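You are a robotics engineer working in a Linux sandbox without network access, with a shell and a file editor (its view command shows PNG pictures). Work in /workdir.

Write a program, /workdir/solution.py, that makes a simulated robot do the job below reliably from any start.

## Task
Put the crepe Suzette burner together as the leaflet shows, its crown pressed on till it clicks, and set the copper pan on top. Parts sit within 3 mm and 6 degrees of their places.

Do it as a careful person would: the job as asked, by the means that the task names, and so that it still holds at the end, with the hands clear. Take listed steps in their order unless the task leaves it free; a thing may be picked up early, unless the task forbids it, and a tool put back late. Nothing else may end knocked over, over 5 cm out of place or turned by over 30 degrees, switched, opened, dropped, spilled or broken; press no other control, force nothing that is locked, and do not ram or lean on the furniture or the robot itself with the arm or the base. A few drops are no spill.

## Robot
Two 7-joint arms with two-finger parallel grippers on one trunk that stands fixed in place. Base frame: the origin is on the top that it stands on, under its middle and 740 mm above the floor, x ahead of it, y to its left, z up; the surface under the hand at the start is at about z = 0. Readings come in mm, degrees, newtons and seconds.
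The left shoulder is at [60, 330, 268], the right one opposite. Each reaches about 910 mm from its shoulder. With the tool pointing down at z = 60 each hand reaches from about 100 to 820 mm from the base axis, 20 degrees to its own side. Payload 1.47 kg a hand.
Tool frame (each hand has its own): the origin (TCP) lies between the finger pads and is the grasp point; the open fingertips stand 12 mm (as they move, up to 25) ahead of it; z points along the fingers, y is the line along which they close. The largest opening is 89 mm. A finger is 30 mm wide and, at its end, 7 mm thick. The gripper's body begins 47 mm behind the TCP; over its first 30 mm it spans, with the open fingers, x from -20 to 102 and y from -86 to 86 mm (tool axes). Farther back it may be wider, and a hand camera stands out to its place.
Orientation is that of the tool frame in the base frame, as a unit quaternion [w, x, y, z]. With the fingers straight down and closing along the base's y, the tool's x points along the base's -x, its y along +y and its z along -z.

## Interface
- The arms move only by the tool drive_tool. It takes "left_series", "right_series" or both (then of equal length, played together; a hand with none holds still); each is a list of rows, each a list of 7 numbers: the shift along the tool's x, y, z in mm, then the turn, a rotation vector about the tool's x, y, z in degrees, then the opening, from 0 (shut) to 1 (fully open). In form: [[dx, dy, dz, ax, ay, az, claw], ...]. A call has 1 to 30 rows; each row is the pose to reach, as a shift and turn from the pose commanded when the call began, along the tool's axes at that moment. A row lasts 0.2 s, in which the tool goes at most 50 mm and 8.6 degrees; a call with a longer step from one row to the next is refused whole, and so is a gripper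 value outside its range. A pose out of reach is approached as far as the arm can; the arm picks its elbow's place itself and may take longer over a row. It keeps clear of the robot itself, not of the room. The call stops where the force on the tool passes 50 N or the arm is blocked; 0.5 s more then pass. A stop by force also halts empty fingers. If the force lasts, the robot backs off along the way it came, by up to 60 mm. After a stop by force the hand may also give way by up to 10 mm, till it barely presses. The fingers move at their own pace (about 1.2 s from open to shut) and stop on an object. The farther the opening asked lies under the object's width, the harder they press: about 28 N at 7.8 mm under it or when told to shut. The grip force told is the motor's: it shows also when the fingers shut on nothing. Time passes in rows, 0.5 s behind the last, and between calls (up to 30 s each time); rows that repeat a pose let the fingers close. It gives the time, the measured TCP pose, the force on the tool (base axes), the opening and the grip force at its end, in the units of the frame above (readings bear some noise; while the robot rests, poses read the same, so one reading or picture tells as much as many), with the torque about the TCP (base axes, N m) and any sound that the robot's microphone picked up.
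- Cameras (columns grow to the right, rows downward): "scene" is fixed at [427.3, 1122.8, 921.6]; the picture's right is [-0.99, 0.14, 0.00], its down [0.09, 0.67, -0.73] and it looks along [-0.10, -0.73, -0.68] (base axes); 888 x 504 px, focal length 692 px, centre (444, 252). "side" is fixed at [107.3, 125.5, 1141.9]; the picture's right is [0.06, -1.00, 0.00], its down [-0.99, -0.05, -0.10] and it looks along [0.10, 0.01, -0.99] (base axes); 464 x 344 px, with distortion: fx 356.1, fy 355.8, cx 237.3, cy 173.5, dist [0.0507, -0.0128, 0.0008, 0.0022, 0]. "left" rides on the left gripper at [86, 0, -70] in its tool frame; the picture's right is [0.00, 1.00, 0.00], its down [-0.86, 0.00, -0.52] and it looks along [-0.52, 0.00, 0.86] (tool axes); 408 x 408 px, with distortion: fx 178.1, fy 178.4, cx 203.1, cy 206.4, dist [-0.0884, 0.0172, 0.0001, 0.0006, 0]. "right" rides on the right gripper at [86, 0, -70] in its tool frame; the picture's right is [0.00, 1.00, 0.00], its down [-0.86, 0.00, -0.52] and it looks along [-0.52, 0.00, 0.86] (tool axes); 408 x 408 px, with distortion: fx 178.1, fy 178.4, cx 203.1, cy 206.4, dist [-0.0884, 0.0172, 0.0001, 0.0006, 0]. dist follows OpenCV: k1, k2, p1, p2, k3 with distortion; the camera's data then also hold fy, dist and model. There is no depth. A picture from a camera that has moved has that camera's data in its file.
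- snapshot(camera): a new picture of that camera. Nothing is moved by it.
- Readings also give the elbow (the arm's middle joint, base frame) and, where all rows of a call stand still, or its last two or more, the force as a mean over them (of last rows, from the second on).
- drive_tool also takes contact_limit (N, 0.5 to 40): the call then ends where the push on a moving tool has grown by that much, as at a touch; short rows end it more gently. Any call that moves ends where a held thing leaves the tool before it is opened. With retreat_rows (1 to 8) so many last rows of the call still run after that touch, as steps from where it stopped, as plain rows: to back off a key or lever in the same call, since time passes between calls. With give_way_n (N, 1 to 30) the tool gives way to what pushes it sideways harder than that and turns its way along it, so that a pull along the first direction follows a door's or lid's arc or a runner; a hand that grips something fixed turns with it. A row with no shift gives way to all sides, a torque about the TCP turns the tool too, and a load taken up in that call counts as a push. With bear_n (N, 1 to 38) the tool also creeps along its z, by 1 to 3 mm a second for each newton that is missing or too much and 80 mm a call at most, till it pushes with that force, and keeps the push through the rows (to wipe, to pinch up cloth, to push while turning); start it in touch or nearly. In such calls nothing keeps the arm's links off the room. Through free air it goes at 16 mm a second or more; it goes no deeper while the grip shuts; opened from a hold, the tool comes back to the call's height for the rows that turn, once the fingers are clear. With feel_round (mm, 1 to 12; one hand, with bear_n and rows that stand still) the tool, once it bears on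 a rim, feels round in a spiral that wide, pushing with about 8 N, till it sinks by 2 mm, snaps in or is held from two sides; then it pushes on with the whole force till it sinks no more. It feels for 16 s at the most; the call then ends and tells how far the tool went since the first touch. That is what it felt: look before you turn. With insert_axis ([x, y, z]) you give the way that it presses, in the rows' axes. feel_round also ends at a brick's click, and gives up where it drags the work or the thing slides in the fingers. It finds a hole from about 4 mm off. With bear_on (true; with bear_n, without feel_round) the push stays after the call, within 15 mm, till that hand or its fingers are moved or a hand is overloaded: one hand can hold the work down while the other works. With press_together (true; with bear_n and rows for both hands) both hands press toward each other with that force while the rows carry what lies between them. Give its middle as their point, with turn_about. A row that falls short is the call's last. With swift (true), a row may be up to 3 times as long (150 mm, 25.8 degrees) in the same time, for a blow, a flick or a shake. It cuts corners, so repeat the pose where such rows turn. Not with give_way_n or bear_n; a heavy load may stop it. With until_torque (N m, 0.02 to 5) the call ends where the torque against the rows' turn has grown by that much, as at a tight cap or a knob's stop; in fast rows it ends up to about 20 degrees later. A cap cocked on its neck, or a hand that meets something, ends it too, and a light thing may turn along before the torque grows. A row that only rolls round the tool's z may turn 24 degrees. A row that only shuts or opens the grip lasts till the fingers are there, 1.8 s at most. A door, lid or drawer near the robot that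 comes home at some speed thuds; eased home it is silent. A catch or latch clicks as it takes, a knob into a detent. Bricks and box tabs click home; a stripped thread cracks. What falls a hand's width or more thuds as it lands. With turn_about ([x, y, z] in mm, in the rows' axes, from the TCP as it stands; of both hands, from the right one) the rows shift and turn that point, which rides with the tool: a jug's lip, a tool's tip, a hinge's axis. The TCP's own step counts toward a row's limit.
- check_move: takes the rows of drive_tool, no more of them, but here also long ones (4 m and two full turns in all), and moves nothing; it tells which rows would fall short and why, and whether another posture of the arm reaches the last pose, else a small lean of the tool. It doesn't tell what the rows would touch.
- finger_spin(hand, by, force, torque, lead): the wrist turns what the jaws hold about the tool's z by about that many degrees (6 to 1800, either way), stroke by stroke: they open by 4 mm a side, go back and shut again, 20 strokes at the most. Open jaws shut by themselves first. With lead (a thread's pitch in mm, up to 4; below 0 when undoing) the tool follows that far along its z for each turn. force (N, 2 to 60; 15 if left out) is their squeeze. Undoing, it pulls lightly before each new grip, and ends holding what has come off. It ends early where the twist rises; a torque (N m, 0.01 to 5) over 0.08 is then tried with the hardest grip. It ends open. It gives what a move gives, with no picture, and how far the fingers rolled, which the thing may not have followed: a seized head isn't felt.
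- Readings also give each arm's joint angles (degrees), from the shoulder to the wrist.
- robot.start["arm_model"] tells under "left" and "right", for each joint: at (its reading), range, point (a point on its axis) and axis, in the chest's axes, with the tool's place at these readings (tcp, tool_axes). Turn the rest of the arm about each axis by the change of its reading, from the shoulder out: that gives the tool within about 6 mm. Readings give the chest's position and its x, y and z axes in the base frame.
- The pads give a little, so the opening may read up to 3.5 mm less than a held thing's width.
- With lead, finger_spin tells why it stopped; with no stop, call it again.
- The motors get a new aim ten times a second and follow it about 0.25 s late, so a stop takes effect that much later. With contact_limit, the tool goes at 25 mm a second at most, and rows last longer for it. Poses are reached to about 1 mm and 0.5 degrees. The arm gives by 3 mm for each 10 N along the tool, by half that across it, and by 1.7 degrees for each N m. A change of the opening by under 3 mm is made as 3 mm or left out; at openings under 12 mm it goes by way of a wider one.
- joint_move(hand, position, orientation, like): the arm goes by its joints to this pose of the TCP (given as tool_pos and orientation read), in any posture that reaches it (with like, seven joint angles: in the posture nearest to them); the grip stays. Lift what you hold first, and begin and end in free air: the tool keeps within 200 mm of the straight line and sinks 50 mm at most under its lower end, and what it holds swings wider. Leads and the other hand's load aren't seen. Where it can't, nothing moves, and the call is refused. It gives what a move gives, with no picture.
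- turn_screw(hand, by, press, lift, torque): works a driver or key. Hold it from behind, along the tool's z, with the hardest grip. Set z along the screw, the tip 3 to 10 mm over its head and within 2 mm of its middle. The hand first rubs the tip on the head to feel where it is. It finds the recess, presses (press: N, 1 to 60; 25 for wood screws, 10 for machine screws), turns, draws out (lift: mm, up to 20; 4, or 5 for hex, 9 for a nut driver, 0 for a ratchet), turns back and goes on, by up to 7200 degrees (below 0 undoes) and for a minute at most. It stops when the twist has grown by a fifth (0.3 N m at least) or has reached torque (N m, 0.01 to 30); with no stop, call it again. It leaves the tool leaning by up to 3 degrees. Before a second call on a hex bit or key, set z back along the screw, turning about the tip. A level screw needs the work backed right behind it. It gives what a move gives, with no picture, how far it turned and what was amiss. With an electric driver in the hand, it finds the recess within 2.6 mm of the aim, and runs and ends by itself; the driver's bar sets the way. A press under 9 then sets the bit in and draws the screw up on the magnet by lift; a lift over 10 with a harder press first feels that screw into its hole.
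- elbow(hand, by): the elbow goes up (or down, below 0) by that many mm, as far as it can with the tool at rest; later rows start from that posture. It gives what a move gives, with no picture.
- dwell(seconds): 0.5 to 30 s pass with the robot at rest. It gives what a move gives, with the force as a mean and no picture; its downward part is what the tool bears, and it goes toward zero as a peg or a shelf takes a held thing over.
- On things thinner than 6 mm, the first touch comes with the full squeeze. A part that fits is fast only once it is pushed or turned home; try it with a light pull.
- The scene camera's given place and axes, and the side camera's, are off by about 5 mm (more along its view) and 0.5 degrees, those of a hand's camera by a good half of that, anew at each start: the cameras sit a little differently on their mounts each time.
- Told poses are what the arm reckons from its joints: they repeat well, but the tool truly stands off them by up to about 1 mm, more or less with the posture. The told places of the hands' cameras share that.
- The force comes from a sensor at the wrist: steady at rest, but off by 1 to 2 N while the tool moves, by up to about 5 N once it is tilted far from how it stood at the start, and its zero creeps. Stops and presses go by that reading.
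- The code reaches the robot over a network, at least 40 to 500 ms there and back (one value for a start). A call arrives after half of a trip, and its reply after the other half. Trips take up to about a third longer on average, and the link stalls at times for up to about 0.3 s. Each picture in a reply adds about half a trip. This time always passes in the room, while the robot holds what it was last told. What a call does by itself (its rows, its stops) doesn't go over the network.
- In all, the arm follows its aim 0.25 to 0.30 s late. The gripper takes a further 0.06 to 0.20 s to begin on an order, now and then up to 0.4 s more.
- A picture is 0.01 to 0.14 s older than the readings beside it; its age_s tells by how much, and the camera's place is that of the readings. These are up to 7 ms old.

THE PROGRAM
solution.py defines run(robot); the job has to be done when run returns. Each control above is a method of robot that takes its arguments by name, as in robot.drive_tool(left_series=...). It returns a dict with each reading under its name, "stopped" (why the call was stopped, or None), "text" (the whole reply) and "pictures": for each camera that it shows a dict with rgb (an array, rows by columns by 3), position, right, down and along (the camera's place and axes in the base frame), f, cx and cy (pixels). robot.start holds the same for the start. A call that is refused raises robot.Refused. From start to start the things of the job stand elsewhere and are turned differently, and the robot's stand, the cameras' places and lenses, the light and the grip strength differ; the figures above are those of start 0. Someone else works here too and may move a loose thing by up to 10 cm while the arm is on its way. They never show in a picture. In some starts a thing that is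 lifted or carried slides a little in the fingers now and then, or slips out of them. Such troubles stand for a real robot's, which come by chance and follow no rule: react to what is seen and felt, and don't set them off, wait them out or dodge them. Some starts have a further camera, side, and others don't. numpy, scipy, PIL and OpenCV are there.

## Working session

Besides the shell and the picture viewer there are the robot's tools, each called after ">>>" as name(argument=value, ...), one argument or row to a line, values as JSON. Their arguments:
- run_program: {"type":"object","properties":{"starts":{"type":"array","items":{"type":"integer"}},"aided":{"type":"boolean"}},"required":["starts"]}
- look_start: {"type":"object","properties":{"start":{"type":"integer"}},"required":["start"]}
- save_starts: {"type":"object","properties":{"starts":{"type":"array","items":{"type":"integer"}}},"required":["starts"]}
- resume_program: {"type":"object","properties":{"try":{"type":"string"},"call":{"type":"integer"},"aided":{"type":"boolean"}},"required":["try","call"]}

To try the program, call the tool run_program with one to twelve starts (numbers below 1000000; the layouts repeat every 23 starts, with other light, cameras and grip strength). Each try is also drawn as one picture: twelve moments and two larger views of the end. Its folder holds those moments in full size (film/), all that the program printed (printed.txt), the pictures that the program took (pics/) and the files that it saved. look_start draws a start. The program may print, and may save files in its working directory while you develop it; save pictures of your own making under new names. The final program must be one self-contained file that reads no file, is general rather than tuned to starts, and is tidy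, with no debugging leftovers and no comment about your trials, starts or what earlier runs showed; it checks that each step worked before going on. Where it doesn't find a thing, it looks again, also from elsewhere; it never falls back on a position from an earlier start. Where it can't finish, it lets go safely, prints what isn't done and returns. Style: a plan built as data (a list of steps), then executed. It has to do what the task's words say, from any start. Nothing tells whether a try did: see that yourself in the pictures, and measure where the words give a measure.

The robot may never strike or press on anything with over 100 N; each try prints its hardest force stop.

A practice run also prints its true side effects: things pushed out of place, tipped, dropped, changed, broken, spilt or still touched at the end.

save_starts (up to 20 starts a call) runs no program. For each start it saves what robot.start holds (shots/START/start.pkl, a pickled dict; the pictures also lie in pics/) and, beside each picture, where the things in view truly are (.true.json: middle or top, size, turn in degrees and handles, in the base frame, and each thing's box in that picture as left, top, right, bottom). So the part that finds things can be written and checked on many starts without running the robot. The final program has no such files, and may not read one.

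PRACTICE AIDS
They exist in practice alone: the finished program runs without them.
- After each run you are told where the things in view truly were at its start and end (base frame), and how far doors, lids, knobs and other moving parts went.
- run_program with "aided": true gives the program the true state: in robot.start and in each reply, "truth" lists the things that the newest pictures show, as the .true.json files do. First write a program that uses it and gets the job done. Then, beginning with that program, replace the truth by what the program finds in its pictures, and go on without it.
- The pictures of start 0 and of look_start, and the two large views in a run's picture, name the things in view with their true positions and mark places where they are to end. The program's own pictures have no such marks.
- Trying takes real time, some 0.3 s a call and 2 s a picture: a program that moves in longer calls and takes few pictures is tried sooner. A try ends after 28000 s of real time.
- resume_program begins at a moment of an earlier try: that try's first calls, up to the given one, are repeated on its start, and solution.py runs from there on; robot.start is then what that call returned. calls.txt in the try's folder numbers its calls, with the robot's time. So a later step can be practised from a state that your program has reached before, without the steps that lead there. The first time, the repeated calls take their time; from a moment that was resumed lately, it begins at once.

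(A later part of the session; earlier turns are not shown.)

View /workdir/runs/061_start139/film.png

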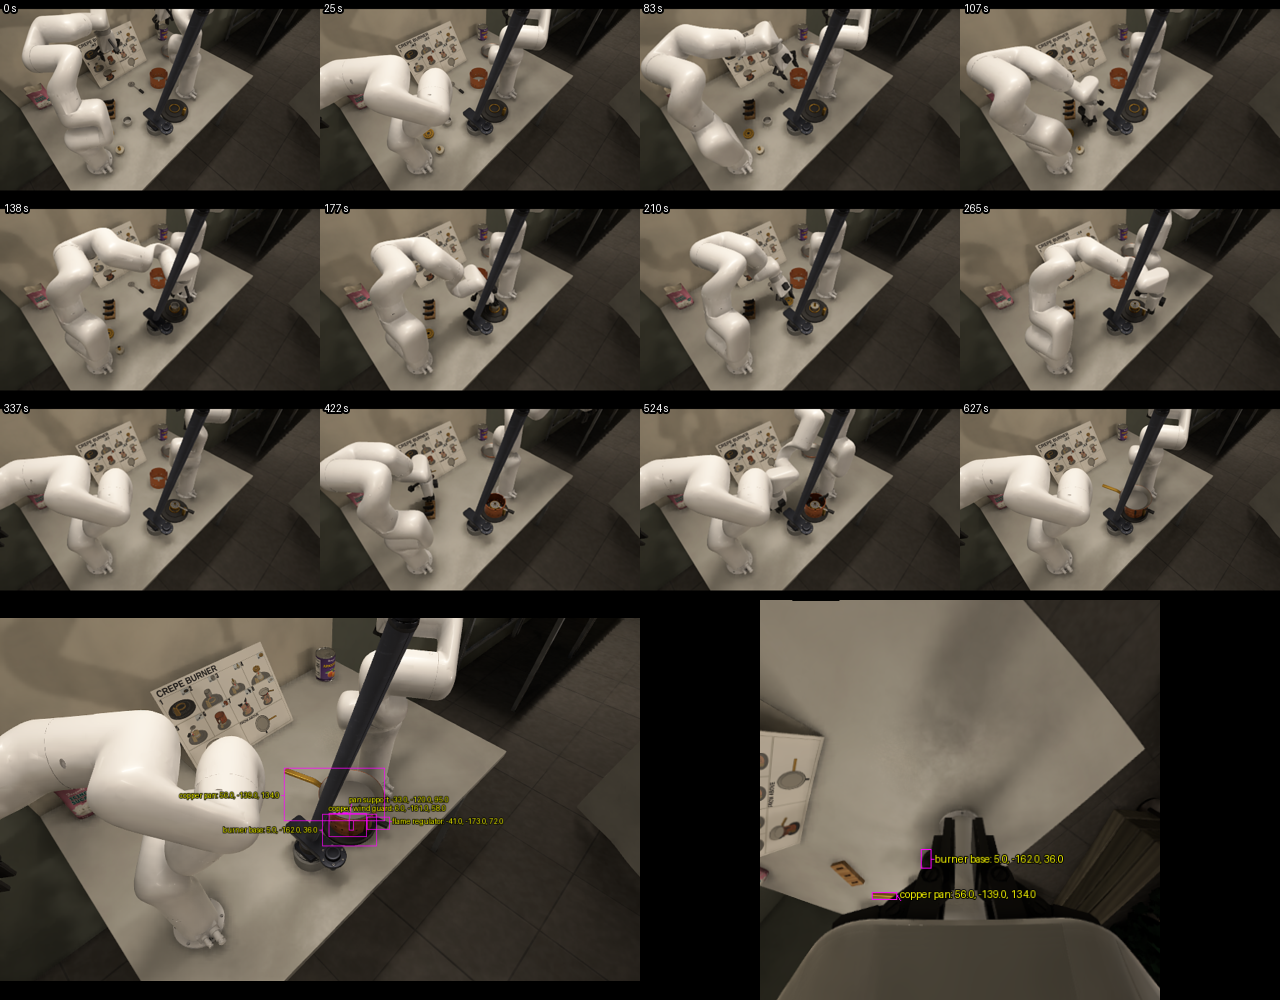

